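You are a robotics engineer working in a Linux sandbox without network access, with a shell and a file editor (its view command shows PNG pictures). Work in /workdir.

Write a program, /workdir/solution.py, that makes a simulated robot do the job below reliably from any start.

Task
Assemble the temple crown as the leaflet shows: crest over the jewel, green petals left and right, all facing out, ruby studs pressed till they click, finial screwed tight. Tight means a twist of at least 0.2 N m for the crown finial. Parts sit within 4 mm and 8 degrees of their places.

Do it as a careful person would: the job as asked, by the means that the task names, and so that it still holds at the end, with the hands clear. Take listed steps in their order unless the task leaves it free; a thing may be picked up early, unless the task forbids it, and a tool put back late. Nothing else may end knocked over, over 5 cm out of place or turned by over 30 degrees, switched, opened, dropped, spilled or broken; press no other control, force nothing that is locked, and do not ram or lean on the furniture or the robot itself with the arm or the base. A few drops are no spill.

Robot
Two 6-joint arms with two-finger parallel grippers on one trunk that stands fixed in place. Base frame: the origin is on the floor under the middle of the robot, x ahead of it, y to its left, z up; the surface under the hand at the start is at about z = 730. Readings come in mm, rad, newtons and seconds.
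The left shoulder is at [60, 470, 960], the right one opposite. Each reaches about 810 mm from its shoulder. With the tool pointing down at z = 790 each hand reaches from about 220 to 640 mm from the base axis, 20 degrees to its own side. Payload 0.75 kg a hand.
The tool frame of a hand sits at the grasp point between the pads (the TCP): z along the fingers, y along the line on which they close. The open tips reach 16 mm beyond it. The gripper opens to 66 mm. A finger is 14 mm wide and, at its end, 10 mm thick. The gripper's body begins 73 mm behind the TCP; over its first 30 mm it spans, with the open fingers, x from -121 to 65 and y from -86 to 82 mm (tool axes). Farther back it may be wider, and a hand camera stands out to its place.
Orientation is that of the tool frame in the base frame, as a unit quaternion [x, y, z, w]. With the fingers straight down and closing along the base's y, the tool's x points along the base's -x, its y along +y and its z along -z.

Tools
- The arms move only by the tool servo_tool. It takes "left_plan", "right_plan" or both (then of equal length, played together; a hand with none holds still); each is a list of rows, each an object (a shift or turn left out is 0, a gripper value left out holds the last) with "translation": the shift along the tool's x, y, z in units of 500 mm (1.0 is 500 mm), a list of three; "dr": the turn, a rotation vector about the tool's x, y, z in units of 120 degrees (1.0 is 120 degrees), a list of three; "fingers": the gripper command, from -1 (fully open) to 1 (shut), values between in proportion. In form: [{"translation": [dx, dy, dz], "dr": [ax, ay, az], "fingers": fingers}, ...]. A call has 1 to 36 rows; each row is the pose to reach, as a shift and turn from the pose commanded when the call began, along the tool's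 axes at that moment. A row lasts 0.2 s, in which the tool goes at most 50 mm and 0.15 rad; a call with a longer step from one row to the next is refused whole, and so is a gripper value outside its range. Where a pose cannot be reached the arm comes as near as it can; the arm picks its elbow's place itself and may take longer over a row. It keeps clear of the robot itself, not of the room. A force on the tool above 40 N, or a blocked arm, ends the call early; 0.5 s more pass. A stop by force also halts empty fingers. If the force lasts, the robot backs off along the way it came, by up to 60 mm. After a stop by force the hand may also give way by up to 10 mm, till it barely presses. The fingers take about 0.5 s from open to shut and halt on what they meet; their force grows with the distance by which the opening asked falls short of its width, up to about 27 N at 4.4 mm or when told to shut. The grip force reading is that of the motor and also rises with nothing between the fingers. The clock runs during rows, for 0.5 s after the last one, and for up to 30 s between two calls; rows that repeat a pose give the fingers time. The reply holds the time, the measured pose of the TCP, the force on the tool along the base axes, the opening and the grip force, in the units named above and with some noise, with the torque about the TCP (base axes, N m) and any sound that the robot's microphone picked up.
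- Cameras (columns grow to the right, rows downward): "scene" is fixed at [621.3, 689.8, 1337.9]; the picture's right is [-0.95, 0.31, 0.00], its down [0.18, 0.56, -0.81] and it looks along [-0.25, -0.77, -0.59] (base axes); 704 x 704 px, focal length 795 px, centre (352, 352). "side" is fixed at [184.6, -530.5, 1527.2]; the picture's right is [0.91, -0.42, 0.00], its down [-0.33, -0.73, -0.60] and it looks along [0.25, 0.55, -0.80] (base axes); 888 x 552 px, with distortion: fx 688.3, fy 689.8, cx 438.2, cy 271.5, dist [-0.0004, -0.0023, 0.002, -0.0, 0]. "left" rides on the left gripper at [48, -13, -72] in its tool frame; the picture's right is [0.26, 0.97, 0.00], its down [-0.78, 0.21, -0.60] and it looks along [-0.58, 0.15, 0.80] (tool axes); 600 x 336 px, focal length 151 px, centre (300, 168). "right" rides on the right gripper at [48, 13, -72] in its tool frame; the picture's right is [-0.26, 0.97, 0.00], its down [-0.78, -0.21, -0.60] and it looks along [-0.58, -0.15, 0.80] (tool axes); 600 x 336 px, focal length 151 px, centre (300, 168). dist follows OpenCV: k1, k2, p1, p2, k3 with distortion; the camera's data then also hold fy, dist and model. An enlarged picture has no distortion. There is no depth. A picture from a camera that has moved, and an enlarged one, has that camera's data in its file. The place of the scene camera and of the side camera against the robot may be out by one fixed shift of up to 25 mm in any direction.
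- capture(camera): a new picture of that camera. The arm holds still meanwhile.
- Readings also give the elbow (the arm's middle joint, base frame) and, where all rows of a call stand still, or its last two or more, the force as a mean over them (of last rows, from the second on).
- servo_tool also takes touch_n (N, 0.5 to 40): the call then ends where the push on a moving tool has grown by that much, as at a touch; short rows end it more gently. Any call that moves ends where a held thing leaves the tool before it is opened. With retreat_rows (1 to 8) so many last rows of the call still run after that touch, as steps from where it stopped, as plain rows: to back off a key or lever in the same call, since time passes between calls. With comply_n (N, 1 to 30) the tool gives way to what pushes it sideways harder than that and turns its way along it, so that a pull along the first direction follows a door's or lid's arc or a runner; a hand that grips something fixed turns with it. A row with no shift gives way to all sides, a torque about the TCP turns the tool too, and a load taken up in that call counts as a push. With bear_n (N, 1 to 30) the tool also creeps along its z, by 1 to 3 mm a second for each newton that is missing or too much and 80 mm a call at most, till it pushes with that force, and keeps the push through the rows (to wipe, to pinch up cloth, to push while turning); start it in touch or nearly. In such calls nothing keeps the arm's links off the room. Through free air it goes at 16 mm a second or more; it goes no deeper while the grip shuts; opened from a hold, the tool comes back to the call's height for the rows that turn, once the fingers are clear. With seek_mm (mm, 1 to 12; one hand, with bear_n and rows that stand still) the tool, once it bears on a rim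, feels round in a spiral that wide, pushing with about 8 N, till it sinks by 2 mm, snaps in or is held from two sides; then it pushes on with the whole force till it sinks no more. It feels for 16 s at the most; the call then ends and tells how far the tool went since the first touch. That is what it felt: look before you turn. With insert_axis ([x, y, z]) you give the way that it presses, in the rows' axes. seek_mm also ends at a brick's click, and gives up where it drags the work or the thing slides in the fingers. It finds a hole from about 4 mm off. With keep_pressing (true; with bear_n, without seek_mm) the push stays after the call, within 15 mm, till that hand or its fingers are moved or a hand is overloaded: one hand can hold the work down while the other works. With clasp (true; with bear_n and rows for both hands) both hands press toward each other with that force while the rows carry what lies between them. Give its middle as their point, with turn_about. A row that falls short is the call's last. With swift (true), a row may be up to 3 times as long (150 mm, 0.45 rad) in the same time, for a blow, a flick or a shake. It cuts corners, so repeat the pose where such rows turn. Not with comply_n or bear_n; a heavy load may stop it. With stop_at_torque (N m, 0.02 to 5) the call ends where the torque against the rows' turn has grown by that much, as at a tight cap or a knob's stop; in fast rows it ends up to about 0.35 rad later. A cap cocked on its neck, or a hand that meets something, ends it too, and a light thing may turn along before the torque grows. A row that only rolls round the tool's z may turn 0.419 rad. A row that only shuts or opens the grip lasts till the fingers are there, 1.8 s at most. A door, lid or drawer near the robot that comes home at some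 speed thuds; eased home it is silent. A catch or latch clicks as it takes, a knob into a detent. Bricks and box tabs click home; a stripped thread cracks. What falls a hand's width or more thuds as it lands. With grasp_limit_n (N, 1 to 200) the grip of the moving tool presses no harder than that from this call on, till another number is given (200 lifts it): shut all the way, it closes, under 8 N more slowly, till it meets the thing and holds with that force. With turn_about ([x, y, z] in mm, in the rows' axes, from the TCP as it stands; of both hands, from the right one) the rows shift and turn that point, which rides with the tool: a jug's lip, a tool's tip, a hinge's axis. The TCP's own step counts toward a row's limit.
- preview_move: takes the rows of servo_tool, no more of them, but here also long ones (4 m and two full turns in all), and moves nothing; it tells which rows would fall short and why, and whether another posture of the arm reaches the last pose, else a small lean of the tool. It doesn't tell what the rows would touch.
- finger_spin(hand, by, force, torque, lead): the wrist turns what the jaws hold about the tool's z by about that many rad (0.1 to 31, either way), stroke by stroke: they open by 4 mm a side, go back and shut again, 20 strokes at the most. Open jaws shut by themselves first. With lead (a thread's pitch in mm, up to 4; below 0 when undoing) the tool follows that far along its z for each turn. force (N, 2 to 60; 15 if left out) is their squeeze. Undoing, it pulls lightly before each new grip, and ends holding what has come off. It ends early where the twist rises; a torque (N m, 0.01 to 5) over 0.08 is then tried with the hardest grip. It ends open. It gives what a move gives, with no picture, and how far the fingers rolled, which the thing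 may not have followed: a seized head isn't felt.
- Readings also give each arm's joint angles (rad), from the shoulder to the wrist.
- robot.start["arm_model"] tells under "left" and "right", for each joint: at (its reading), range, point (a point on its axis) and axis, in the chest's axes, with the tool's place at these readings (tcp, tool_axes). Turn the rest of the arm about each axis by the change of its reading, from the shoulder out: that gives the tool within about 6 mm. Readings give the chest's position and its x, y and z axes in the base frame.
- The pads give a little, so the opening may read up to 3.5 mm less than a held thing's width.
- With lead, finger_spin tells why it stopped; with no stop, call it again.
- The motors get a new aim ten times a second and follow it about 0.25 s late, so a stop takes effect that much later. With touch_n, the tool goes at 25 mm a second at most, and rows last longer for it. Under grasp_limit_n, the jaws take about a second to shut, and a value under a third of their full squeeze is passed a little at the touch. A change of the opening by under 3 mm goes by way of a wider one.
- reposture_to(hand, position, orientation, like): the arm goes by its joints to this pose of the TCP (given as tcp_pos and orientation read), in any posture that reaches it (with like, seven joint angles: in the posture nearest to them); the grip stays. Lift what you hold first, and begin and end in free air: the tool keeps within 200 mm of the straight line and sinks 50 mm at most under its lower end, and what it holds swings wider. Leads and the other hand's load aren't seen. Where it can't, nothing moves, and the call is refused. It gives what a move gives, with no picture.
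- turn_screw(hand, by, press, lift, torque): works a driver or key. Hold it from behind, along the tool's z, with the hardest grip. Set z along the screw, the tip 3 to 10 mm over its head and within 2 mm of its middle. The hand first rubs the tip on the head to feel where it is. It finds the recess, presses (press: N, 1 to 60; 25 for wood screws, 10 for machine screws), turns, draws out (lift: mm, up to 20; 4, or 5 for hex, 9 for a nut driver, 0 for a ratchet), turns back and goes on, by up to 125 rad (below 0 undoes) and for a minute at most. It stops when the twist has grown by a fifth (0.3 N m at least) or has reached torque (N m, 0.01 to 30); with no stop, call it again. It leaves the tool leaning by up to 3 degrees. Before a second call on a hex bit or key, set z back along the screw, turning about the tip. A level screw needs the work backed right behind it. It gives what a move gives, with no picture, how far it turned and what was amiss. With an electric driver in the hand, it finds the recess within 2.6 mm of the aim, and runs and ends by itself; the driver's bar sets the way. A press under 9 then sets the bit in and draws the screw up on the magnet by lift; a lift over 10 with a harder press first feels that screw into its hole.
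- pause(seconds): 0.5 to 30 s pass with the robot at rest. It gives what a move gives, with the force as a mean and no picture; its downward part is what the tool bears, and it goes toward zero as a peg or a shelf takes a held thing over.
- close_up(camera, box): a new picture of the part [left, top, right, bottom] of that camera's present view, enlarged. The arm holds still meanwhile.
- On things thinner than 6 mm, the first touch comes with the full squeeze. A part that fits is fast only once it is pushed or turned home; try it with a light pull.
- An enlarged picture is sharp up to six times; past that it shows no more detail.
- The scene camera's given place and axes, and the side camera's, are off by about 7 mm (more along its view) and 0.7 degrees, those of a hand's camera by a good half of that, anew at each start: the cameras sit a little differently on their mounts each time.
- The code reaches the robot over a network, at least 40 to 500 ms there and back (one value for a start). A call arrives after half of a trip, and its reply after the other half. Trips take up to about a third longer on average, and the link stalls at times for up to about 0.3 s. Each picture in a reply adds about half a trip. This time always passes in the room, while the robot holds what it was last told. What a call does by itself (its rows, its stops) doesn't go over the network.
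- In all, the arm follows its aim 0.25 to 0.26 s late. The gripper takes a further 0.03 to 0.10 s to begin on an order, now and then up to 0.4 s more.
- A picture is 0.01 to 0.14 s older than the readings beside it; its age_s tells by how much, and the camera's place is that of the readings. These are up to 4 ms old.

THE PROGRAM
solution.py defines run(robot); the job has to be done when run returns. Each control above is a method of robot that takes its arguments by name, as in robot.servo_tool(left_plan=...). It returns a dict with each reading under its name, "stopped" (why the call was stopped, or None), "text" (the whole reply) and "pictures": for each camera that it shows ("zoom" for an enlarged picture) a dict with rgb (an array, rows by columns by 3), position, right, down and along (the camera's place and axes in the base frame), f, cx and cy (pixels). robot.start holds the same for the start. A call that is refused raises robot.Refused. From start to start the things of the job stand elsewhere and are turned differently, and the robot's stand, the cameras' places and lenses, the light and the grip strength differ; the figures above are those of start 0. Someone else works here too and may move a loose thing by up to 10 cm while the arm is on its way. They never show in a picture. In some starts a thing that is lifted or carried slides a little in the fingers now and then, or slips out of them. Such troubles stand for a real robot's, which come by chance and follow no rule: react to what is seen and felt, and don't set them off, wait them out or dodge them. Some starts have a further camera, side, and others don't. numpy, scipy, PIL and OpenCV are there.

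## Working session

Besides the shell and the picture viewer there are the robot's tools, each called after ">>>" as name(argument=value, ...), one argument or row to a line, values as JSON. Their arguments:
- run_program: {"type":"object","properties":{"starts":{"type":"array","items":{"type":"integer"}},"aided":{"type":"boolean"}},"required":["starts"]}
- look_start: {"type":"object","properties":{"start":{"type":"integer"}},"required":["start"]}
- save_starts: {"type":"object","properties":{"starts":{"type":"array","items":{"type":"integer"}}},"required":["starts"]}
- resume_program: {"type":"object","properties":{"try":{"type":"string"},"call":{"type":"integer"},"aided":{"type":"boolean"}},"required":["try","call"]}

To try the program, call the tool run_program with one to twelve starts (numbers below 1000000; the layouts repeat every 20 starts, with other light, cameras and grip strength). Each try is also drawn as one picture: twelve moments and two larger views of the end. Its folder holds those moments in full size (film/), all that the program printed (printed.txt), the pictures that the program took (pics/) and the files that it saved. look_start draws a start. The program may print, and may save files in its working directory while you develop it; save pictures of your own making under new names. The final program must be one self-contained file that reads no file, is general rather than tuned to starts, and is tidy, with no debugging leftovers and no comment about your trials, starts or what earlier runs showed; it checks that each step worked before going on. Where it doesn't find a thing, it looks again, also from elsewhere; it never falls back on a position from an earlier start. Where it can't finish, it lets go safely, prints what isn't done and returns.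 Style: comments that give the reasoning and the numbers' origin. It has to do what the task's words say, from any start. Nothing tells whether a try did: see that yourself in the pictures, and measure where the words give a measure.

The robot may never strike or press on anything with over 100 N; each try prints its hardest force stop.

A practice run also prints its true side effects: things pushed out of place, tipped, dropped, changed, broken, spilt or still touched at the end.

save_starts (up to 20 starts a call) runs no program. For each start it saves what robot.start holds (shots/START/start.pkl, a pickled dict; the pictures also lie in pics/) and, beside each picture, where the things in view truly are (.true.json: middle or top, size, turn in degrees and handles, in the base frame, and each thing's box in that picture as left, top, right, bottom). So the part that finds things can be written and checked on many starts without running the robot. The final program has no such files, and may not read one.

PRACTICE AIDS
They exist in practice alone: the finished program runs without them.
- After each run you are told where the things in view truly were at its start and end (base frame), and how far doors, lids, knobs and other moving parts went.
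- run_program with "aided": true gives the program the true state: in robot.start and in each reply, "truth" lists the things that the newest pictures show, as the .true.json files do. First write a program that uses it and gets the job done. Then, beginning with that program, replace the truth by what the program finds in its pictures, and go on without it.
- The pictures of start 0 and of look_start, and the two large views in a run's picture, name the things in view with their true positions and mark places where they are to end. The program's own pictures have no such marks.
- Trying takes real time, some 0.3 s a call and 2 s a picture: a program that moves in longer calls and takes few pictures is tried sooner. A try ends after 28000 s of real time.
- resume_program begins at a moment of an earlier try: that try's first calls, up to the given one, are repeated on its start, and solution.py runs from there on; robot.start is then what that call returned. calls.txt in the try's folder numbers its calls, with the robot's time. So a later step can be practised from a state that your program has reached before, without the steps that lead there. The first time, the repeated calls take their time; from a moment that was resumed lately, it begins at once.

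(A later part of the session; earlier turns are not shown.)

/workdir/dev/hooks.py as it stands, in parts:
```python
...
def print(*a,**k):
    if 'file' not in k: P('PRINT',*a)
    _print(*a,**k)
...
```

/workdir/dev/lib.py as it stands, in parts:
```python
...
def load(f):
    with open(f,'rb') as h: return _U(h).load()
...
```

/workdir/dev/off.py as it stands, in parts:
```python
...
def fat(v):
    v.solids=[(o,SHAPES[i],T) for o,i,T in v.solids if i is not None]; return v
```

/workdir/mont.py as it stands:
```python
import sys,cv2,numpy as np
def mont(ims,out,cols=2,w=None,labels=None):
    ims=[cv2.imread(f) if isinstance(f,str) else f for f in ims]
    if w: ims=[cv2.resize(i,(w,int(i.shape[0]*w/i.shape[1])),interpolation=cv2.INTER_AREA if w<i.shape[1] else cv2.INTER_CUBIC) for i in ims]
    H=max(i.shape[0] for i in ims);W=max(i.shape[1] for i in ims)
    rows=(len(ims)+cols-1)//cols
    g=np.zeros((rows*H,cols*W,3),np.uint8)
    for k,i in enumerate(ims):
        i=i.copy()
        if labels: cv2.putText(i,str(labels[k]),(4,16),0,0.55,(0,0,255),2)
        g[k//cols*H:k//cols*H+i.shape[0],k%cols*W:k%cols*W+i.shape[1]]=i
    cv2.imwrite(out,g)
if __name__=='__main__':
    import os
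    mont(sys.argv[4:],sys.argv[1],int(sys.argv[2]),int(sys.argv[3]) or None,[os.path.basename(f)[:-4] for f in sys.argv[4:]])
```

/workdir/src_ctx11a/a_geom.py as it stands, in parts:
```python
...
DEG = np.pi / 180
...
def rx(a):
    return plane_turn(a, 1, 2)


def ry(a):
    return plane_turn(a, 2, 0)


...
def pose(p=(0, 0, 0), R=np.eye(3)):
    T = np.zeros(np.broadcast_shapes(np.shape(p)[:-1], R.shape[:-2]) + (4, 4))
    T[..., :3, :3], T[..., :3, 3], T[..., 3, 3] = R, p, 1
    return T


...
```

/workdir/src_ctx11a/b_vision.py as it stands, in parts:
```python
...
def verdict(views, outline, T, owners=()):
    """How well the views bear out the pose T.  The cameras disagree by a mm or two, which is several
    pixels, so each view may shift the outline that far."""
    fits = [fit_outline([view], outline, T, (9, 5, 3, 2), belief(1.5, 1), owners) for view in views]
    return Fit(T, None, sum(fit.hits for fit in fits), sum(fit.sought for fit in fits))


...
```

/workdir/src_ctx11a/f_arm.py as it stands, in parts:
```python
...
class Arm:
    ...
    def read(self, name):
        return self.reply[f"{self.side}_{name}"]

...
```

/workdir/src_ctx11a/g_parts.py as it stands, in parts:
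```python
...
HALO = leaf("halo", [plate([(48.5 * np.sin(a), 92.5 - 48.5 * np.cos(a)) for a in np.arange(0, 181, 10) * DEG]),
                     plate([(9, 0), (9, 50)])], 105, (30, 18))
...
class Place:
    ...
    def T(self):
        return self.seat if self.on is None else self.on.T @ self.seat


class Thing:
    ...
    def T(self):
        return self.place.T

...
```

```bash
cd /workdir && cat src/b_vision.py src/g_parts.py; cat t51.py | head -20
```

```text
# ---------------------------------------------------------------------------------------------
# Pictures and the fitting of outlines to them
# ---------------------------------------------------------------------------------------------

class View:
    """A picture with the pose T of its camera (x right, y down, z along the view)."""

    def __init__(self, picture, T=None):
        self.rgb = np.asarray(picture["rgb"])
        self.solids = []  # (owner, shape, pose) of all that may stand in the way of sight
        u, _, vt = np.linalg.svd(np.array([picture[k] for k in ("right", "down", "along")]).T)
        self.told = pose(picture["position"], u @ vt)
        self.T = self.told if T is None else T
        self.f = picture["f"]
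        self.c = np.array([picture["cx"], picture["cy"]]) - 0.5  # pixel centres are whole numbers
        self.size = np.array(self.rgb.shape[1::-1])

    @property
    def eye(self):
        return self.T[:3, 3]

    def at(self, T):
        other = copy.copy(self)
        other.T = T
        return other

    def local(self, P):
        return (np.asarray(P, float) - self.eye) @ self.T[:3, :3]

    def project(self, P):
        d = self.local(P)
        return d[..., :2] / np.maximum(d[..., 2:], 1e-3) * self.f + self.c

    def ray(self, u):
        u = (np.asarray(u, float) - self.c) / self.f
        return np.concatenate([u, np.ones_like(u[..., :1])], -1) @ self.T[:3, :3].T

    def on_level(self, u, z):
        d = self.ray(u)
        return self.eye + d * (z - self.eye[2]) / np.minimum(d[..., 2:], -1e-6)

    def sees(self, P, margin=3):
        u = self.project(P)
        return (self.local(P)[..., 2] > 10) & np.all((u > margin) & (u < self.size - 1 - margin), -1)

    def shows(self, P, but=(), margin=3):
        """Which points are in the picture and not behind anything, the owners `but` left aside."""
        shown = self.sees(P, margin)
        for owner, shape, T in self.solids:
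            if owner not in but and shown.any():
                shown[shown] = ~shape.hides(T, self.eye, P[shown])
        return shown

    def tints(self, P):
        """The log colours at a grid of points."""
        return np.stack(log_colours(sample(self.rgb, self.project(P))), -1)


def sample(image, u):
    u = u.astype(np.float32)
    return cv2.remap(image, u[..., 0], u[..., 1], cv2.INTER_LINEAR, borderMode=cv2.BORDER_REPLICATE)


def log_colours(rgb):
    """log(red / green) and log(blue / green), which shade leaves alone; +8 calms the dark noise."""
    r, g, b = np.moveaxis(np.log(np.asarray(rgb, np.float32) + 8), -1, 0)
    return r - g, b - g


def ramp(v, low, high):
    return np.clip((v - low) / (high - low), 0, 1)


def purple(rgb):
    """1 on the mat (log colours about 0.4 and 0.7), 0 on wood, gold and white."""
    r, b = log_colours(rgb)
    return ramp(np.minimum(b, 2 * r + 0.1), 0.15, 0.4)


# An outline is an array with a row for each point: place (3), direction of the edge (3), outward
# direction (3), and the kind of edge.
ON_MAT, ANY = 0, 1


def rows(P, along, out, kind):
    P = np.asarray(P, float)
    return np.c_[P, np.broadcast_to(along, P.shape), np.broadcast_to(out, P.shape), np.full(len(P), kind)]


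def line(a, b, n, out, kind):
    a, b = np.asarray(a, float), np.asarray(b, float)
    return rows(a + (b - a) * (np.arange(n)[:, None] + 0.5) / n, unit(b - a), out, kind)


def circle(centre, radius, n, kind):
    a = np.arange(n) * 2 * np.pi / n
    out = np.c_[np.cos(a), np.sin(a), 0 * a]
    return rows(centre + radius * out, np.cross(Z, out), out, kind)


def placed(T, E):
    R = T[:3, :3].T
    return np.c_[apply(T, E[:, :3]), E[:, 3:6] @ R, E[:, 6:9] @ R, E[:, 9]]


def edge_normals(view, E):
    u = view.project(E[:, :3])
    t = unit(view.project(E[:, :3] + 0.05 * E[:, 3:6]) - u)
    n = np.c_[t[:, 1], -t[:, 0]]
    outward = ((view.project(E[:, :3] + 0.05 * E[:, 6:9]) - u) * n).sum(1)
    return u, n * np.where(outward < 0, -1, 1)[:, None]


def find_edges(view, E, reach):
    """Searches across each outline point for its edge: pixel, normal, and whether one was found."""
    u, n = edge_normals(view, E)
    s = np.arange(-reach - 3, reach + 3.01, 0.5)
    image = view.rgb.astype(np.float32)
    across = u[:, None] + s[:, None] * n[:, None]
    along = np.c_[-n[:, 1], n[:, 0]][:, None]
    profile = sum(sample(image, across + k * along) for k in (-1, 0, 1)) / 3
    fall = np.zeros_like(profile)
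    fall[:, 1:-1] = profile[:, :-2] - profile[:, 2:]
    mat = purple(profile)
    meets_mat = np.zeros_like(mat)
    meets_mat[:, 4:-4] = mat[:, 8:] * (1 - mat[:, :-8]) * (profile[:, :-8, 0] > profile[:, 8:, 0])
    on_mat = E[:, 9:] == ON_MAT
    strength = np.where(on_mat, fall[..., 1], np.sqrt((fall ** 2).mean(-1)))
    peak = np.zeros_like(strength)
    middle = strength[:, 6:-6]
    peak[:, 6:-6] = np.maximum(middle, 0) * (middle >= strength[:, 5:-7]) * (middle > strength[:, 7:-5])
    peak *= ~on_mat | (meets_mat > 0.4)
    i = (np.sqrt(peak) * np.exp(-0.5 * (s / reach) ** 2)).argmax(1).clip(1, len(s) - 2)
    k = np.arange(len(u))
    a, b, c = (strength[k, i + j] for j in (-1, 0, 1))
    offset = s[i] + 0.5 * np.clip(0.5 * (a - c) / np.minimum(a - 2 * b + c, -1e-6), -0.5, 0.5)
    return u + n * offset[:, None], n, peak[k, i] > 6  # the grain gives steps of up to 6 levels


class Fit:
    """Pose T of a thing, its information (outer axes), and how many outline points agree."""

    def __init__(self, T, information, hits, sought):
        self.T, self.information, self.hits, self.sought = T, information, hits, sought
        self.share = hits / max(sought, 1)


def fit_outline(views, outline, T, reaches, prior, owners=()):
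    """Moves the pose T until outline(eye in the thing's frame) lies on the pictures' edges.

    reaches: how far each round searches, in pixels.  prior: information that holds T where it is.
    owners: the things that the outline belongs to."""
    start, information, hits, sought = T, prior, 0, 0
    for reach in reaches:
        found, sought = [], 0
        for view in views:
            model = outline(apply(inv(T), view.eye))
            E = placed(T, model)
            seen = view.shows(E[:, :3], owners)
            if seen.any():
                u, n, ok = find_edges(view, E[seen], reach)
                found.append((view, model[seen][ok, :3], u[ok], n[ok]))
                sought += seen.sum()
        if sum(len(f[1]) for f in found) < 6:
            return Fit(T, prior, 0, sought)
        for scale in (reach / 2, reach / 3, reach / 4, reach / 4):
            J, r = [], []
            for view, points, u, n in found:
                P = apply(T, points)
                d = view.local(P)
                slope = np.c_[n, -(n * d[:, :2]).sum(1) / d[:, 2]] * view.f / d[:, 2:] @ view.T[:3, :3].T
                J.append(np.c_[slope, np.cross(P - T[:3, 3], slope)])
                r.append(((u - view.project(P)) * n).sum(1))
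            J, r = np.vstack(J), np.concatenate(r)
            weight = 1 / (1 + (r / max(scale, 0.4)) ** 2) / max(scale, 1) ** 2
            information = J.T @ (J * weight[:, None]) + prior
            step = np.linalg.solve(information, J.T @ (r * weight) - prior @ gap(start, T))
            T = pose(T[:3, 3] + step[:3], rot(step[3:]) @ T[:3, :3])
        hits = int((np.abs(r) < max(1.0, reach / 3)).sum())
    return Fit(T, information, hits, sought)


class Edges:
    """The edges in some views of the region about a point, for trying many poses that lie `step` mm apart."""

    def __init__(self, views, at, step, owners=()):
        self.views, self.step, self.owners, self.fields = views, step, owners, []
        for view in views:
            distance = norm(at - view.eye)
            scale = min(1.0, 2 * distance / (step * view.f))  # a step comes to two pixels
            image = cv2.resize(view.rgb, None, fx=scale, fy=scale, interpolation=cv2.INTER_AREA).astype(np.float32)
            gx, gy = (cv2.Sobel(image, -1, i, 1 - i) / 8 for i in (1, 0))
            # Doubling an edge's angle makes it the same whichever side is the lighter one.
            field = np.dstack([(gx * gx - gy * gy).mean(-1), 2 * (gx * gy).mean(-1)])
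            field /= (gx * gx + gy * gy).mean(-1, keepdims=True) + 9
            pixels = (np.dstack(np.mgrid[:len(image), :image.shape[1]][::-1]) + 0.5) / scale - 0.5
            shown = view.shows(view.eye + distance * unit(view.ray(pixels)).reshape(-1, 3), owners, 1 / scale)
            field = np.dstack([cv2.GaussianBlur(field, (0, 0), 0.8), np.ones(image.shape[:2])])
            self.fields.append((scale, (field * shown.reshape(*image.shape[:2], 1)).astype(np.float32)))

    def scores(self, outline, poses):
        """How well the outline runs along edges at each pose: 0 by chance, about 0.5 where it is."""
        total = np.zeros((len(poses), 2))
        for view, (scale, field) in zip(self.views, self.fields):
            eyes = inv(poses)[:, :3] @ np.r_[view.eye, 1]
            # Poses that are seen from nearly the same side share one outline.
            groups = np.unique((unit(eyes) / 0.15).round(), axis=0, return_inverse=True)[1].ravel()
            for these in (np.flatnonzero(groups == group) for group in range(groups.max() + 1)):
                E = outline(eyes[these].mean(0))
                E = E[::len(E) // 90 + 1]
                R, p = np.swapaxes(poses[these, :3, :3], 1, 2), poses[these, None, :3, 3]
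                u = view.project(E[:, :3] @ R + p)
                x, y = np.moveaxis(unit(view.project((E[:, :3] + 0.05 * E[:, 3:6]) @ R + p) - u), -1, 0)
                c, s, shown = np.moveaxis(sample(field, (u + 0.5) * scale - 0.5), -1, 0)
                total[these] += np.c_[((y * y - x * x) * c - 2 * x * y * s).sum(1), shown.sum(1)]
        return total[:, 0] / (total[:, 1] + 20)  # a few points that agree prove little

    def locate(self, outline, poses, prior, tries=2, handicap=0.0):
        """The best fit from the most promising of these poses; prior(T) gives the information for each."""
        scores, fits = self.scores(outline, poses) - handicap, []
        for _ in range(tries):
            T = poses[scores.argmax()]
            fit = fit_outline(self.views, outline, T, (10, 7, 5, 3, 2), prior(T), self.owners)
            fits.append(verdict(self.views, outline, fit.T, self.owners))
            scores[np.linalg.norm(gap(T, poses) * [1, 1, 1, 20, 20, 20], axis=1) < 1.5 * self.step] = -np.inf
        return max(fits, key=lambda fit: fit.hits / (fit.sought + 20))


def verdict(views, outline, T, owners=()):
    """How well the views bear out the pose T.  The cameras disagree by a mm or two, which is several
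    pixels, so each view may shift the outline that far."""
    fits = [fit_outline([view], outline, T, (9, 5, 3, 2), belief(1.5, 1), owners) for view in views]
    return Fit(T, None, sum(fit.hits for fit in fits), sum(fit.sought for fit in fits))


def belief(mm, degrees):
    """Information for a pose that is known to so many mm and degrees (one value or three each)."""
    return np.diag(1 / np.r_[np.ones(3) * mm, np.ones(3) * np.asarray(degrees) * DEG] ** 2)


def belief_for(T, information, frame):
    """Information for the pose T, from one that is given in the axes and about the origin of a frame."""
    back = frame[:3, :3].T
    lever = np.cross(np.eye(3), frame[:3, 3] - T[:3, 3]).T
    M = np.block([[back, back @ lever], [np.zeros((3, 3)), back]])
    return M.T @ information @ M
# ---------------------------------------------------------------------------------------------
# The parts, measured in close-ups.  A part's origin is where it bears when assembled.
# ---------------------------------------------------------------------------------------------

def hole(x, y, z, radius=3.5):
    return circle(np.array([x, y, z]), radius, 14, ANY)


def grip(point, R, overlap):
    """Tool pose with the axes R whose fingertips reach so far beyond a point."""
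    return pose(point - R @ (TIP - overlap * Z), R)


class Kind:
    """A sort of part.  grips: (tool pose in the part's frame, width there) for each way to hold it.
    turns: in how many yaws it looks the same, 36 standing for any.  tilts: the angles about its y
    at which it rests on level ground."""

    def __init__(self, name, shape, grips, turns=1, tilts=(0,)):
        self.name, self.shape = name, shape
        self.grips, self.widths = (np.array(column) for column in zip(*grips))
        self.turns = pose(R=rz(np.arange(turns) * 2 * np.pi / turns))
        self.stances = [rz(yaw * DEG) @ ry(tilt * DEG) for tilt in tilts
                        for yaw in range(0, 360 if tilt % 180 else 360 // turns, 15)]

    def held(self, grip, width):
        """The same kind with no other grip than this."""
        return Kind(self.name, self.shape, [(grip, width)], len(self.turns))


def blade(half_width, height):
    """The pointed outline that the petals and the crest share."""
    return plate(np.array([(0.7, 0), (0.92, 0.15), (1, 0.35), (0.9, 0.55), (0.66, 0.72), (0, 1)]) * [half_width, height])


def leaf(name, pieces, height, edges):
    """A flat part with its face toward -x and a 14 x 15 mm tab.  It is held by its faces at this
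    height; one that lies flat is held by its edges, at this (height, width)."""
    grips = [(grip(height * Z, leaning(yaw, lean), 3), 4.0)
             for yaw in (-90 * DEG, 90 * DEG) for lean in np.arange(-45, 46, 7.5) * DEG]
    grips += [(grip(edges[0] * Z, leaning(yaw, lean), 1.2), edges[1])
              for yaw in (0, np.pi) for lean in (-90 * DEG, 90 * DEG)]
    return Kind(name, Shape(pieces + [plate([(5.5, -15), (7, -13.5), (7, 0)])], spacing=1.2), grips, 1, (90, -90))


def across(height, width, overlap, yaws=(0,), rise=0.0):
    """Grips across a round part's axis, from all sides; `rise` keeps a leaning tip's corner up."""
    return [(grip((height + rise * abs(np.sin(lean))) * Z, leaning(yaw * DEG, lean), overlap), width)
            for yaw in yaws for lean in np.arange(-180, 180, 7.5) * DEG]


def off_centre(grips, mm):
    """Adds steep grips with the fingers so far out to the side that they lean to, for tight places."""
    return grips + [(T @ pose(side * mm * X), width) for T, width in grips for side in (1, -1)
                    if T[2, 2] < -np.cos(16 * DEG) and side * T[2, 0] < 0.01]


def bead(name, profile, overlap, rise=0.0, tilts=(0, 180)):
    """A tier or ring with a 7 mm hole down its middle, held where it is widest."""
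    radius, height = max(profile)
    shape = Shape([lathe(profile)], np.vstack([hole(0, 0, 0), hole(0, 0, profile[-1][1])]))
    return Kind(name, shape, across(height, 2 * radius, overlap, rise=rise), 36, tilts)


STUD_CIRCLE, WIDE_SHOULDER = 33.0, 38.0
STUD_HOLES = STUD_CIRCLE * heading(np.arange(30, 360, 60) * DEG) + WIDE_SHOULDER * Z
BASE = Kind("base", Shape([lathe([(62, 0), (62, BASE_TOP)], 60), lathe([(3, BASE_TOP), (3, SPINDLE_TOP)], 16)],
                          SLOT_MOUTHS), across(20, 124, 5))
# The leaves are held above their jewels, which end 24 mm (petals) and 32 mm (crest) over the tab.
RED_PETAL = leaf("red petal", [blade(18, 46)], 33, (16, 36))
GREEN_PETAL = leaf("green petal", [blade(18, 46)], 33, (16, 36))
CREST = leaf("crest", [blade(19, 68)], 41, (23, 38))
HALO = leaf("halo", [plate([(48.5 * np.sin(a), 92.5 - 48.5 * np.cos(a)) for a in np.arange(0, 181, 10) * DEG]),
                     plate([(9, 0), (9, 50)])], 105, (30, 18))
WIDE_TIER = Kind("wide tier",
                 Shape([lathe([(44.7, 0), (45.1, 20), (44.5, 34), (42.7, WIDE_SHOULDER)], 60),
                        lathe([(20, WIDE_SHOULDER), (20, 56)])],
                       np.vstack([hole(0, 0, 56)] + [hole(*p, 4.0) for p in STUD_HOLES])),
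                 [g for g in across(49, 40, 5, range(0, 60, 10)) if g[0][2, 2] < -0.6], 6)
ROUND_TIER = bead("round tier", [(19.3, 0), (25.5, 9), (27.2, 14), (27.25, 17.5), (26.1, 23), (23.2, 28), (18, 32)], 8)
RING = bead("beaded ring", [(19.3, 0), (21, 3.5), (21.6, 6.5), (21, 9.5), (19.3, 13)], 3, 4, [0])  # the same both ways up
SMALL_TIER = bead("small tier", [(17.3, 0), (19.1, 5), (19.8, 10), (19.5, 15), (18, 20), (15.2, 24), (12.1, 27)], 5)
STUD = Kind("ruby stud", Shape([lathe([(6.5, 0), (6.5, 8.5)], 20), lathe([(5.5, 8.5), (5.5, 10.5), (3, 13.3)], 20),
                                lathe([(2.5, -7), (2.5, 0)], 12)], spacing=1.0),
            off_centre(across(7.5, 13, 3.5, rise=5), 3.5), 36, [90])
FINIAL = Kind("finial", Shape([lathe([(13, 0), (13, 12.5)], 30),
                               lathe([(6, 12.5), (10.3, 16.5), (11.5, 21.5), (10.3, 26.5), (5, 31)], 30),
                               lathe([(7, 31), (7, 32), (4, 34)], 20), lathe([(4, 34), (3.4, 39), (0.3, 45.5)], 16)],
                              spacing=1.5), across(9, 26, 3.5, rise=4), 36, (0, 100))
LEAVES, BEADS = (RED_PETAL, GREEN_PETAL, CREST, HALO), (ROUND_TIER, RING, SMALL_TIER)
# Points on what is red or green on a face: the petals' enamel, and the jewels of crest and base.
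ENAMEL = np.array([[-2, -10, 16], [-2, 10, 16], [-2, 0, 31], [-2, -5, 7], [-2, 5, 7]], float)
FACES = {RED_PETAL: ENAMEL, GREEN_PETAL: ENAMEL, CREST: box([-3.5], (-1.5, 0, 1.5), (24.5, 27.5)),
         BASE: box([-65], (-2, 0, 2), (16, 20))}
RUBY = box((-3, -1, 1, 3), (-3, -1, 1, 3), [10.5])  # points inside a stud's stone
HALF_TURN = pose(R=rz(np.pi))


class Place:
    """Where a part can sit: its pose on a carrier (None for the tray), how deep it goes in to get
    there, and how far the tool may lean from the upright there."""

    def __init__(self, on, seat, depth=0.0, lean=53 * DEG):
        self.on, self.seat, self.depth, self.lean = on, seat, depth, lean
        self.origin = self  # stays with the copies that differ only in yaw, or by a measurement

    def turned(self, turn):
        other = copy.copy(self)
        other.seat = self.seat @ turn
        return other

    @property
    def T(self):
        return self.seat if self.on is None else self.on.T @ self.seat


class Thing:
    """A part and where it is, or was before it got lost; one in a hand has that arm for a carrier."""

    def __init__(self, kind, place):
        self.kind, self.shape, self.place, self.lost = kind, kind.shape, place, place is None
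        self.hold = None   # the grip by which it was taken last
        self.haunts = []   # the places that it may have dropped into, if it has left the fingers
        self.fast = False  # whether it has snapped in, or is screwed tight

    @property
    def T(self):
        return self.place.T

    @property
    def middle(self):
        return apply(self.T, self.shape.middle)

    def move(self, T):
        """Notes that it is at the pose T, on the same carrier."""
        self.place = copy.copy(self.place)
        self.place.seat = T if self.place.on is None else inv(self.place.on.T) @ T

    def rides_on(self, other):
        on = self.place and self.place.on
        return on is other or isinstance(on, Thing) and on.rides_on(other)


def in_rack(x, y, z, depth):
    return Place(None, pose([x, y, z]), depth)


PETAL_RACKS = [in_rack(x, y, 20, 15) for y in (-150, -220, -290) for x in (-50, 20)]
CREST_RACK, HALO_STAND = in_rack(100, -160, 20, 15), in_rack(175, -275, 20, 35)
STUD_RACKS = [in_rack(x, y, 12, 7) for x in (180, 130) for y in (-50, 0, 50)]
import pickle,re,sys,numpy as np
def truth(run):
    out=[]
    with open(f'/workdir/runs/{run}/truth.pkl','rb') as h:
        while True:
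            try: out.append(pickle.load(h))
            except EOFError: return out
if __name__=='__main__':
  for s in sys.argv[1:]:
    run='021_start'+s; T=truth(run)
    seq=[(n,[(c,y) for nm,c,y,t in L if 'crest' in nm],[(c,y) for nm,c,y,t in L if 'wide' in nm]) for n,cl,L in T]
    def at(n,k,after):
        c=[x for x in seq if x[k] and (x[0]>=n if after else x[0]<=n)]
        return (c[0] if after else c[-1])[k][0] if c else None
    print('==',s)
    for l in open(f'runs/{run}/log.txt'):
        if 'tightened' in l:
            n=int(l[1:].split()[0]); tw=eval(l[l.index('tightened')+10:l.index(']',l.index('tightened'))+1])
            a,b=at(n-len(tw)-8,1,0),at(n,1,1); wa,wb=at(n-len(tw)-8,2,0),at(n,2,1)
            print(n,'turn %.0f'%(len(tw)*.04*57.3),'mean %.2f max %.2f'%(np.mean(tw),max(tw)),'crest',a[1],'->',b and b[1],'wide',wa,'->',wb)
```

```bash
cd /workdir && for s in 60 61 65 68 70 74 75 79 78 62 64 72; do echo -n "$s: "; grep -a "DONE" runs/024_start$s/log.txt | python3 -c "
import sys,re
for l in sys.stdin:
    m=re.search(r'DONE (\w+).* truth (\[.*\]) model',l); t=eval(m.group(2)); print(m.group(1)[:3],[x[2] for x in t],end=' ')
print()"; echo -n "    verdicts halo: ";  grep -a "verdict halo" runs/024_start$s/log.txt | awk '{printf "%s ", $NF}'; echo -n " finial: "; grep -a "verdict finial" runs/024_start$s/log.txt | awk '{printf "%s ", $NF}'; echo; done
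```

```text
60: cre [0] red [0] red [0] red [0] red [0] gre [0] gre [0] wid [0] rub [0] rub [] rub [0] rub [] rub [0] rub [0] rou [0] bea [0] sma [0] fin [] hal [0] 
    verdicts halo: 0.92 0.92 0.89 0.85 0.83 0.79  finial: 0.65 
61: cre [0] red [0] red [0] red [0] red [0] gre [0] gre [0] wid [0] rub [0] rub [0] rub [0] rub [0] rub [] rub [] rou [0] bea [0] sma [0] fin [] hal [0] 
    verdicts halo: 0.92 0.93 0.71 0.76  finial: 0.66 
65: cre [0] red [0] red [0] red [0] red [0] gre [0] gre [0] wid [0] rub [0] rub [0] rub [] rub [0] rub [] rub [0] rou [0] bea [0] sma [0] fin [] hal [0] 
    verdicts halo: 0.85 0.86 0.66 0.7  finial: 0.7 
68: cre [0] red [0] red [0] red [0] red [0] gre [0] gre [0] wid [0] rub [0] rub [0] rub [0] rub [] rub [] rub [0] rou [0] bea [0] sma [0] fin [] hal [0] 
    verdicts halo: 0.77 0.75 0.68 0.67  finial: 0.62 
70: cre [0] red [0] red [0] red [0] red [0] gre [0] gre [0] wid [0] rub [0] rub [0] rub [] rub [0] rub [] rub [0] rou [0] bea [0] sma [0] fin [] hal [0] 
    verdicts halo: 0.93 0.83 0.71 0.7  finial: 0.7 
74: cre [0] red [0] red [0] red [0] red [0] gre [0] gre [0] wid [0] rub [0] rub [0] rub [] rub [] rub [0] rub [0] rou [0] bea [0] sma [0] fin [] hal [0] 
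    verdicts halo: 0.87 0.86 0.93 0.92 0.78 0.72  finial: 0.66 
75: cre [0] red [0] red [0] red [0] red [0] gre [0] gre [0] wid [0] rub [0] rub [0] rub [0] rub [] rub [] rub [0] rou [0] bea [0] sma [0] fin [] hal [0] 
    verdicts halo: 0.86 0.87 0.71 0.68  finial: 0.71 
79: cre [0] red [0] red [0] red [0] red [0] gre [0] gre [0] wid [0] rub [0] rub [0] rub [] rub [] rub [0] rub [0] rou [0] bea [0] sma [0] fin [] hal [0] 
    verdicts halo: 0.95 0.94 0.7 0.69  finial: 0.66 
78: cre [0] red [0] red [0] red [0] red [0] gre [0] gre [0] wid [0] rub [0] rub [0] rub [] rub [0] rub [] rub [0] rou [0] bea [0] sma [0] fin [] hal [0] 
    verdicts halo: 0.94 0.88 0.82 0.85  finial: 0.72 
62: cre [0] red [0] red [0] red [0] red [0] gre [0] gre [0] wid [0] rub [0] rub [0] rub [] rub [] rub [0] rub [0] rou [0] bea [0] sma [0] fin [] hal [0] 
    verdicts halo: 0.93 0.92 0.69 0.68  finial: 0.62 
64: cre [0] red [0] red [0] red [0] red [0] gre [0] gre [0] wid [0] rub [0] rub [0] rub [0] rub [] rub [] rub [0] rou [0] bea [0] sma [0] fin [] hal [2] 
    verdicts halo: 0.94 0.95 0.43 0.44 0.53 0.44 0.45 0.47  finial: 0.64 
72: cre [0] red [0] red [0] red [0] red [0] gre [0] gre [0] wid [0] rub [0] rub [0] rub [] rub [] rub [0] rub [0] rou [0] bea [0] sma [0] fin [] hal [0] 
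    verdicts halo: 0.84 0.89 0.82 0.83  finial: 0.68 
```

```bash
cd /workdir && ls runs/024_start64/p*halo.pkl && cat > t66.py <<'E'
exec(open('/workdir/dev/off.py').read())
import glob
for s in (64,65,79):
  for f in sorted(glob.glob(f'/workdir/runs/024_start{s}/p*_halo.pkl')):
    views,things=load(f); views=[fat(v) for v in views]; T=things[0][1]
    if T[1,3]<-100 or T[2,3]>40: continue
    out=[]
    for a in (-3,-2,-1,0,1,2,3):
        ft=verdict(views,HALO.shape.outline,T@pose(R=ry(a*DEG)),['halo']); out.append(round(ft.share,2))
    out2=[round(verdict(views,HALO.shape.outline,T@pose(R=rx(a*DEG)),['halo']).share,2) for a in (-2,2)]
    print(s,f[-14:],out,out2)
E
python3 t66.py
```

```text
runs/024_start64/p1098_halo.pkl
runs/024_start64/p1102_halo.pkl
runs/024_start64/p1125_halo.pkl
runs/024_start64/p1142_halo.pkl
runs/024_start64/p1149_halo.pkl
runs/024_start64/p1155_halo.pkl
runs/024_start64/p1161_halo.pkl
runs/024_start64/p1167_halo.pkl
runs/024_start64/p1173_halo.pkl
64 p1142_halo.pkl [np.float64(0.35), np.float64(0.38), np.float64(0.39), np.float64(0.43), np.float64(0.58), np.float64(0.6), np.float64(0.51)] [np.float64(0.45), np.float64(0.4)]
64 p1149_halo.pkl [np.float64(0.41), np.float64(0.4), np.float64(0.41), np.float64(0.44), np.float64(0.59), np.float64(0.61), np.float64(0.6)] [np.float64(0.46), np.float64(0.47)]
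64 p1155_halo.pkl [np.float64(0.35), np.float64(0.36), np.float64(0.48), np.float64(0.53), np.float64(0.76), np.float64(0.78), np.float64(0.76)] [np.float64(0.5), np.float64(0.48)]
64 p1161_halo.pkl [np.float64(0.34), np.float64(0.41), np.float64(0.46), np.float64(0.44), np.float64(0.58), np.float64(0.62), np.float64(0.63)] [np.float64(0.52), np.float64(0.44)]
64 p1167_halo.pkl [np.float64(0.33), np.float64(0.39), np.float64(0.41), np.float64(0.45), np.float64(0.52), np.float64(0.54), np.float64(0.55)] [np.float64(0.44), np.float64(0.45)]
64 p1173_halo.pkl [np.float64(0.28), np.float64(0.32), np.float64(0.45), np.float64(0.47), np.float64(0.61), np.float64(0.72), np.float64(0.72)] [np.float64(0.46), np.float64(0.46)]
65 p1116_halo.pkl [np.float64(0.42), np.float64(0.43), np.float64(0.66), np.float64(0.66), np.float64(0.59), np.float64(0.5), np.float64(0.5)] [np.float64(0.64), np.float64(0.63)]
65 p1121_halo.pkl [np.float64(0.52), np.float64(0.54), np.float64(0.65), np.float64(0.7), np.float64(0.64), np.float64(0.55), np.float64(0.56)] [np.float64(0.71), np.float64(0.7)]
79 p1189_halo.pkl [np.float64(0.32), np.float64(0.54), np.float64(0.63), np.float64(0.7), np.float64(0.66), np.float64(0.48), np.float64(0.42)] [np.float64(0.64), np.float64(0.65)]
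79 p1194_halo.pkl [np.float64(0.43), np.float64(0.57), np.float64(0.64), np.float64(0.69), np.float64(0.69), np.float64(0.53), np.float64(0.47)] [np.float64(0.69), np.float64(0.71)]
```

View /workdir/runs/024_start64/film.png

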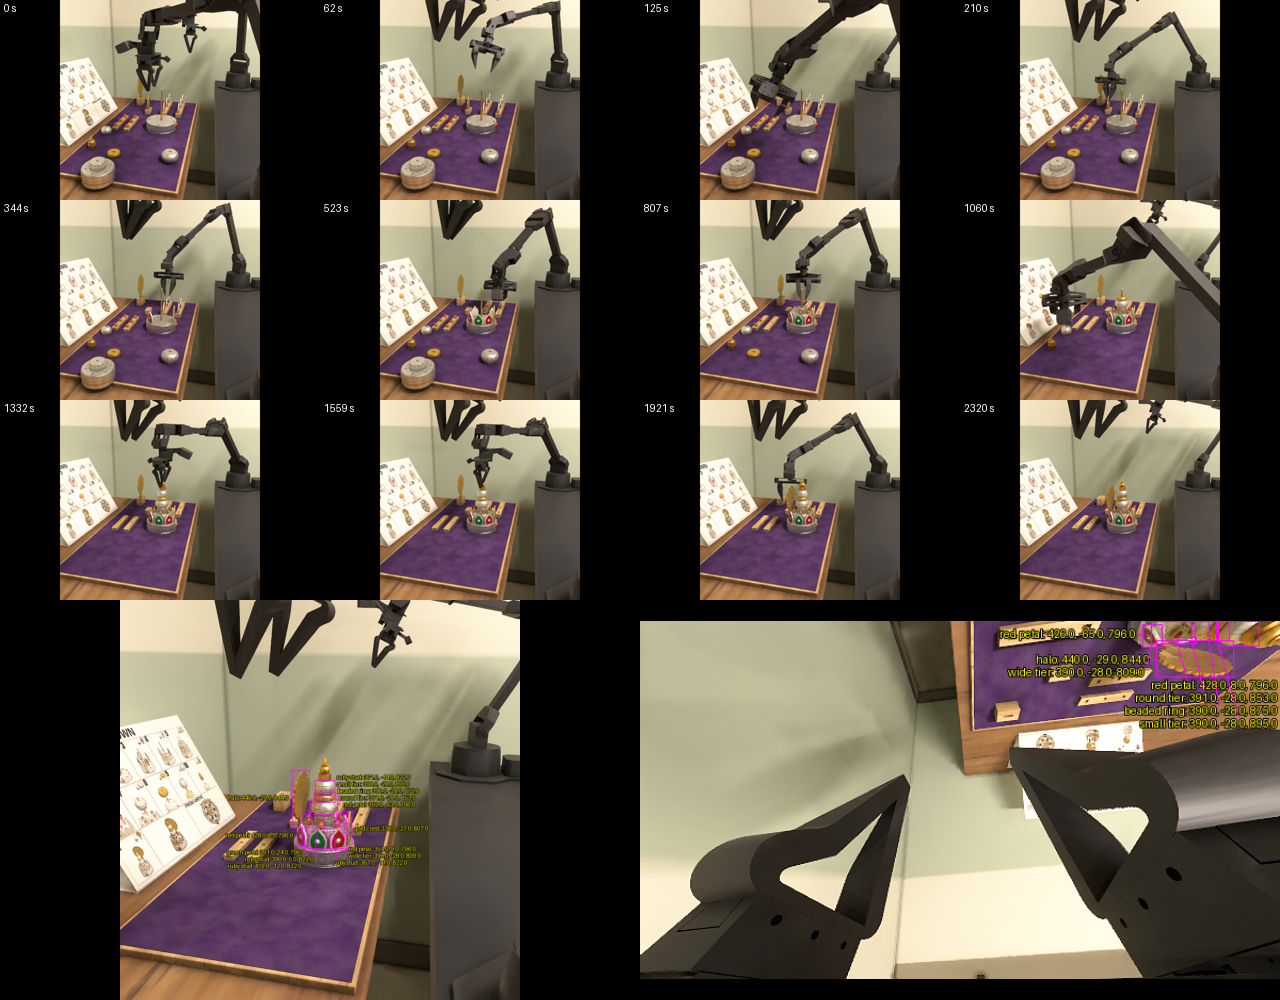

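```bash
cd /workdir; ls start0/pics pics | head -30
```

```text
pics:

start0/pics:
000_left.json
000_left.png
000_right.json
000_right.png
000_scene.json
000_scene.png
000_side.json
000_side.png
```

```bash
cd /workdir && for a in "60 halo" "75 finial" "79 finial"; do set -- $a; echo "--- $1"; grep -a -B14 -A12 "doesn't get to its grip" runs/024_start$1/log.txt | cut -c1-170; done
```

```text
--- 60
[1056 1800]   grip 36 w 35.9 f 0.1 moved [-0.   0.5 -1.8]
[1058 1800]   fit base 2 v 3176 0.76 [ 0.1 -0.1 -0.2] [ 0.  -0.1 -0.3]
[1058 1800]   fit wide tier 2 v 1281 0.74 [-0.  -0.1 -0.1] [0.  0.  0.1]
[1058 1800]   fit finial 2 v 189 0.73 [ 0.8 -0.1 -1.6] [ 0.1 -0.4  0. ]
[1058 1800]    height -1.4 q6 0.965 tip [-0.3  0.9  9.8] w 35.9 F [4.1, 4.7, 0.2] M [-0.02, -0.03, 0.01]
[1060 1811] DONE finial truth [] model [389.5 -28.1 930.4] base [-2.8 -2.2] -0.5 cpu 386
[1060 1811] checkpoint 1060 
[1060 1811] == halo [ 175. -275.   20.] -> [49.1 -2.7 34.8] R 1.8 lean -15
[1063 1817]   verdict halo 409 0.92
[1066 1820]   verdict halo 407 0.92
[1070 1825]   descend [-0.5  0.5 25.9] -> [-1.2 -0.  -2.8] in 4 turn [0.5 0.4 0.1]
[1074 1830]   descend [-0.1  0.1 18.8] -> [-2.1 -0.2 -3. ] in 3 turn [0.5 0.4 0.3]
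[1081 1837]   descend [-1.6 -0.  15.9] -> [-0.7 -0.2 -3. ] in 6 turn [ 1.  -0.5  1.7]
[1087 1844]   descend [-0.3 -0.4 14. ] -> [-1.2 -0.5 -5.2] in 4 turn [ 0.7 -0.2  0.2]
[1088 1846] PRINT Trouble with the halo: the right hand doesn't get to its grip.
[1090 1848] == halo [ 175. -275.   20.] -> [49.1 -2.7 34.8] R 2.4 lean 15
[1093 1856]   verdict halo 397 0.89
[1097 1860]   verdict halo 365 0.85
[1100 1864]   descend [-1.7 -1.  24.8] -> [ 0.7 -0.1  0.5] in 3 turn [-0.2  0.3 -0.2]
[1101 1865]   grip 0 w 2.9 f 28.2 moved [ 0.1  0.1 -0.8]
[1111 1882]   fit base 3 v 3184 0.67 [0.2 0.2 0.5] [-0.  -0.1  0.1]
[1111 1882]   fit wide tier 3 v 1422 0.74 [0.1 0.3 0. ] [ 0.2 -0.  -0. ]
[1120 1903]   descend [-0.3 -1.1 27.6] -> [-0.1 -1.6 16.5] in 9 turn [-0.3 -0.9 -0.1]
[1121 1904]   sink to 11 True [-0.3 -0.4 10.3] in 1 F [2.2, 1.7, 2.2]
[1122 1906]   sink to 1 True [-0.3 -0.5 -1.3] in 1 F [2.7, 2.1, 4.7]
[1123 1907]    press 3 [ 0.1 -0.6 -1.3] F [2.9, 3.3, 12.3] w 2.9
[1125 1909]   grip 11.9 w 12.2 f 0.1 moved [ 0.1 -0.8 -1.4]
--- 75
[965 1508]    roll q6 -0.755 tip [-0.3  0.1 17.8] w 23.8 F [0.3, -1.0, 4.3] M [0.02, 0.25, 0.11]
[966 1510]    roll q6 0.084 tip [-0.1  0.2 17.6] w 23.8 F [4.5, 3.7, 7.7] M [0.14, 0.16, 0.07]
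[967 1512]    roll q6 0.916 tip [-0.7 -0.7 17.4] w 23.8 F [1.8, 1.2, 5.1] M [0.18, 0.13, 0.07]
[968 1514]    roll q6 1.746 tip [-0.8 -1.  17.3] w 23.8 F [2.1, 2.2, 5.5] M [0.01, 0.12, 0.07]
[969 1516]    roll q6 2.580 tip [-1.1 -1.1 17.1] w 23.8 F [-1.9, -5.2, 1.3] M [0.08, 0.15, 0.11]
[972 1520]   grip 36 w 36.0 f 0.1 moved [ 0.5  0.6 -0.6]
[977 1529]   fit base 3 v 4021 0.74 [-0.9 -0.5  0.2] [ 0.   0.1 -0.9]
[977 1529]   fit wide tier 3 v 1767 0.75 [-0.   0.1  0.1] [-0.  -0.  -0.1]
[977 1529]   fit finial 3 v 218 0.72 [ 0.1 -0.1 -0.3] [-0.2  0.4 -0. ]
[977 1529]    height 4.5 q6 -2.493 tip [ 0.8 -0.2 18.7] w 36.0 F [0.9, 3.3, 0.6] M [-0.02, -0.02, -0.04]
[982 1551]   descend [0.5 0.2 0.9] -> [-0.7 -1.9 -0. ] in 5 turn [-0.2 -0.1 -0.1]
[986 1555]   descend [ 0.3  0.  14.2] -> [-0.3 -0.9 -3.4] in 2 turn [-0.6  0.4 -0.2]
[995 1564]   descend [-0.  -1.7 17.4] -> [ 0.   0.1 -4. ] in 8 turn [ 0.5  0.1 -0.4]
[997 1566]   descend [ 0.1  0.5 12.2] -> [ 0.4 -0.6 -3.2] in 1 turn [-0.6  0.7 -0.4]
[998 1568] PRINT Trouble with the finial: the right hand doesn't get to its grip.
[1009 1576]   fit base 3 v 4139 0.72 [0. 0. 0.] [ 0. -0.  0.]
[1009 1576]   fit wide tier 3 v 1795 0.74 [ 0.  -0.  -0.1] [-0.1 -0.   0. ]
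[1009 1576]   fit finial 3 v 264 0.68 [0.1 0.1 0.2] [ 0.4 -0.  -0. ]
[1009 1576]    height 4.7 q6 -2.492 tip [ 0.4 -1.2 36.4] w 36.0 F [4.2, 5.8, 0.3] M [0.03, -0.01, -0.03]
[1013 1596]   descend [ 0.2 -0.8 18.4] -> [-0.1 -0.3 -0.2] in 4 turn [0.7 0.5 0.3]
[1014 1598]   grip 0 w 23.9 f 33.6 moved [ 0.   0.2 -0.6]
[1016 1600]    roll q6 -1.593 tip [ 0.1 -0.5 16.8] w 23.9 F [-3.4, -4.5, 6.7] M [0.21, -0.17, 0.09]
[1017 1603]    roll q6 -0.760 tip [-0.2 -0.5 16.5] w 23.9 F [3.2, 4.1, 11.6] M [-0.08, -0.08, 0.08]
[1018 1605]    roll q6 0.072 tip [-0.3 -0.3 16.3] w 23.9 F [-0.1, -1.9, 9.8] M [-0.12, -0.11, 0.08]
[1019 1607]    roll q6 0.905 tip [-0.2 -0.2 16.1] w 23.9 F [3.0, 2.5, 10.9] M [-0.18, -0.01, 0.09]
[1020 1609]    roll q6 1.738 tip [-0.1 -0.2 15.9] w 23.9 F [3.8, 3.5, 13.0] M [-0.15, 0.01, 0.11]
[1021 1611]    roll q6 2.572 tip [-0.2 -0.4 15.8] w 23.9 F [1.7, 1.8, 12.2] M [-0.06, -0.17, 0.06]
--- 79
[986 1706]    roll q6 -0.830 tip [ 0.7  0.5 15.4] w 23.8 F [2.4, 2.0, 12.2] M [-0.16, 0.09, 0.1]
[987 1708]    roll q6 0.001 tip [ 0.7  0.4 15.2] w 23.8 F [-2.2, -6.2, 5.4] M [0.01, -0.17, 0.08]
[988 1710]    roll q6 0.835 tip [ 0.9 -0.  15. ] w 23.8 F [-0.6, -0.9, 7.5] M [-0.14, -0.03, 0.11]
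[989 1712]    roll q6 1.668 tip [ 1.1 -0.2 14.6] w 23.8 F [-1.3, -3.2, 8.4] M [-0.1, -0.04, 0.06]
[990 1715]    roll q6 2.503 tip [ 0.9 -0.3 14.5] w 23.8 F [0.7, -1.5, 11.1] M [-0.08, -0.06, 0.07]
[993 1718]   grip 36 w 36.0 f 0.0 moved [ 0.3  0.3 -0. ]
[998 1728]   fit base 3 v 4121 0.73 [-0.1  0.  -0.1] [ 0.   0.1 -0.2]
[998 1728]   fit wide tier 3 v 1904 0.76 [ 0.  -0.   0.1] [-0.1 -0.   0.1]
[998 1728]   fit finial 3 v 278 0.68 [-0.1  0.  -0.8] [0.  0.2 0. ]
[998 1728]    height 3.0 q6 -2.491 tip [ 0.3 -0.5 10.6] w 36.0 F [0.9, 1.1, -0.7] M [-0.05, 0.01, -0.06]
[998 1728]   descend [ 0.3 -0.7 -5.9] -> [ 0.3 -0.7 -5.9] in 0 turn [-0.2  0.   0.1]
[1005 1752]   descend [ 0.5 -0.  15.5] -> [ 0.1  0.2 -5.9] in 5 turn [-0.8  0.7  0.1]
[1012 1760]   descend [-0.1  0.1 21.2] -> [-0.4 -0.9 -2.6] in 6 turn [ 0.1 -0.  -0.2]
[1019 1768]   descend [-0.4 -0.5 13.9] -> [ 0.2  0.5 -2.9] in 5 turn [-0.2  0.4 -0.1]
[1020 1769] PRINT Trouble with the finial: the right hand doesn't get to its grip.
[1031 1778]   fit base 3 v 4372 0.74 [-0.   0.1 -0. ] [ 0.1 -0.  -0. ]
[1031 1778]   fit wide tier 3 v 1910 0.76 [ 0. -0.  0.] [-0.1 -0.  -0. ]
[1031 1778]   fit finial 3 v 412 0.69 [ 0.1 -0.   0.1] [-0.1 -0.1 -0. ]
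[1031 1778]    height 3.0 q6 -2.489 tip [-0.8 -0.8 34.3] w 36.0 F [0.3, 1.0, -1.6] M [-0.02, -0.06, -0.11]
[1038 1804]   descend [-0.9 -0.8 17.7] -> [ 0.1  0.1 -1.2] in 7 turn [0.6 0.1 0. ]
[1039 1805]   grip 0 w 24.1 f 26.0 moved [-0.2  0.  -0.4]
[1041 1808]    roll q6 -1.672 tip [ 0.3  0.4 15. ] w 24.1 F [3.7, 3.3, 11.2] M [-0.21, -0.04, 0.09]
[1042 1811]    roll q6 -0.838 tip [ 0.6  0.6 14.7] w 24.1 F [3.9, 3.9, 12.3] M [-0.14, -0.02, 0.13]
[1043 1813]    roll q6 -0.004 tip [ 0.7  0.5 14.5] w 24.1 F [0.4, -0.9, 10.1] M [-0.1, -0.18, 0.08]
[1044 1815]    roll q6 0.828 tip [ 0.7  0.2 14.1] w 24.1 F [0.1, -1.2, 10.0] M [-0.02, -0.14, 0.08]
[1045 1817]    roll q6 1.661 tip [ 0.5 -0.1 13.9] w 24.2 F [-2.1, -4.2, 7.6] M [0.08, -0.23, 0.07]
[1046 1820]    roll q6 2.495 tip [ 0.2 -0.2 13.6] w 24.2 F [-2.3, -5.0, 6.7] M [0.04, -0.24, 0.04]
```

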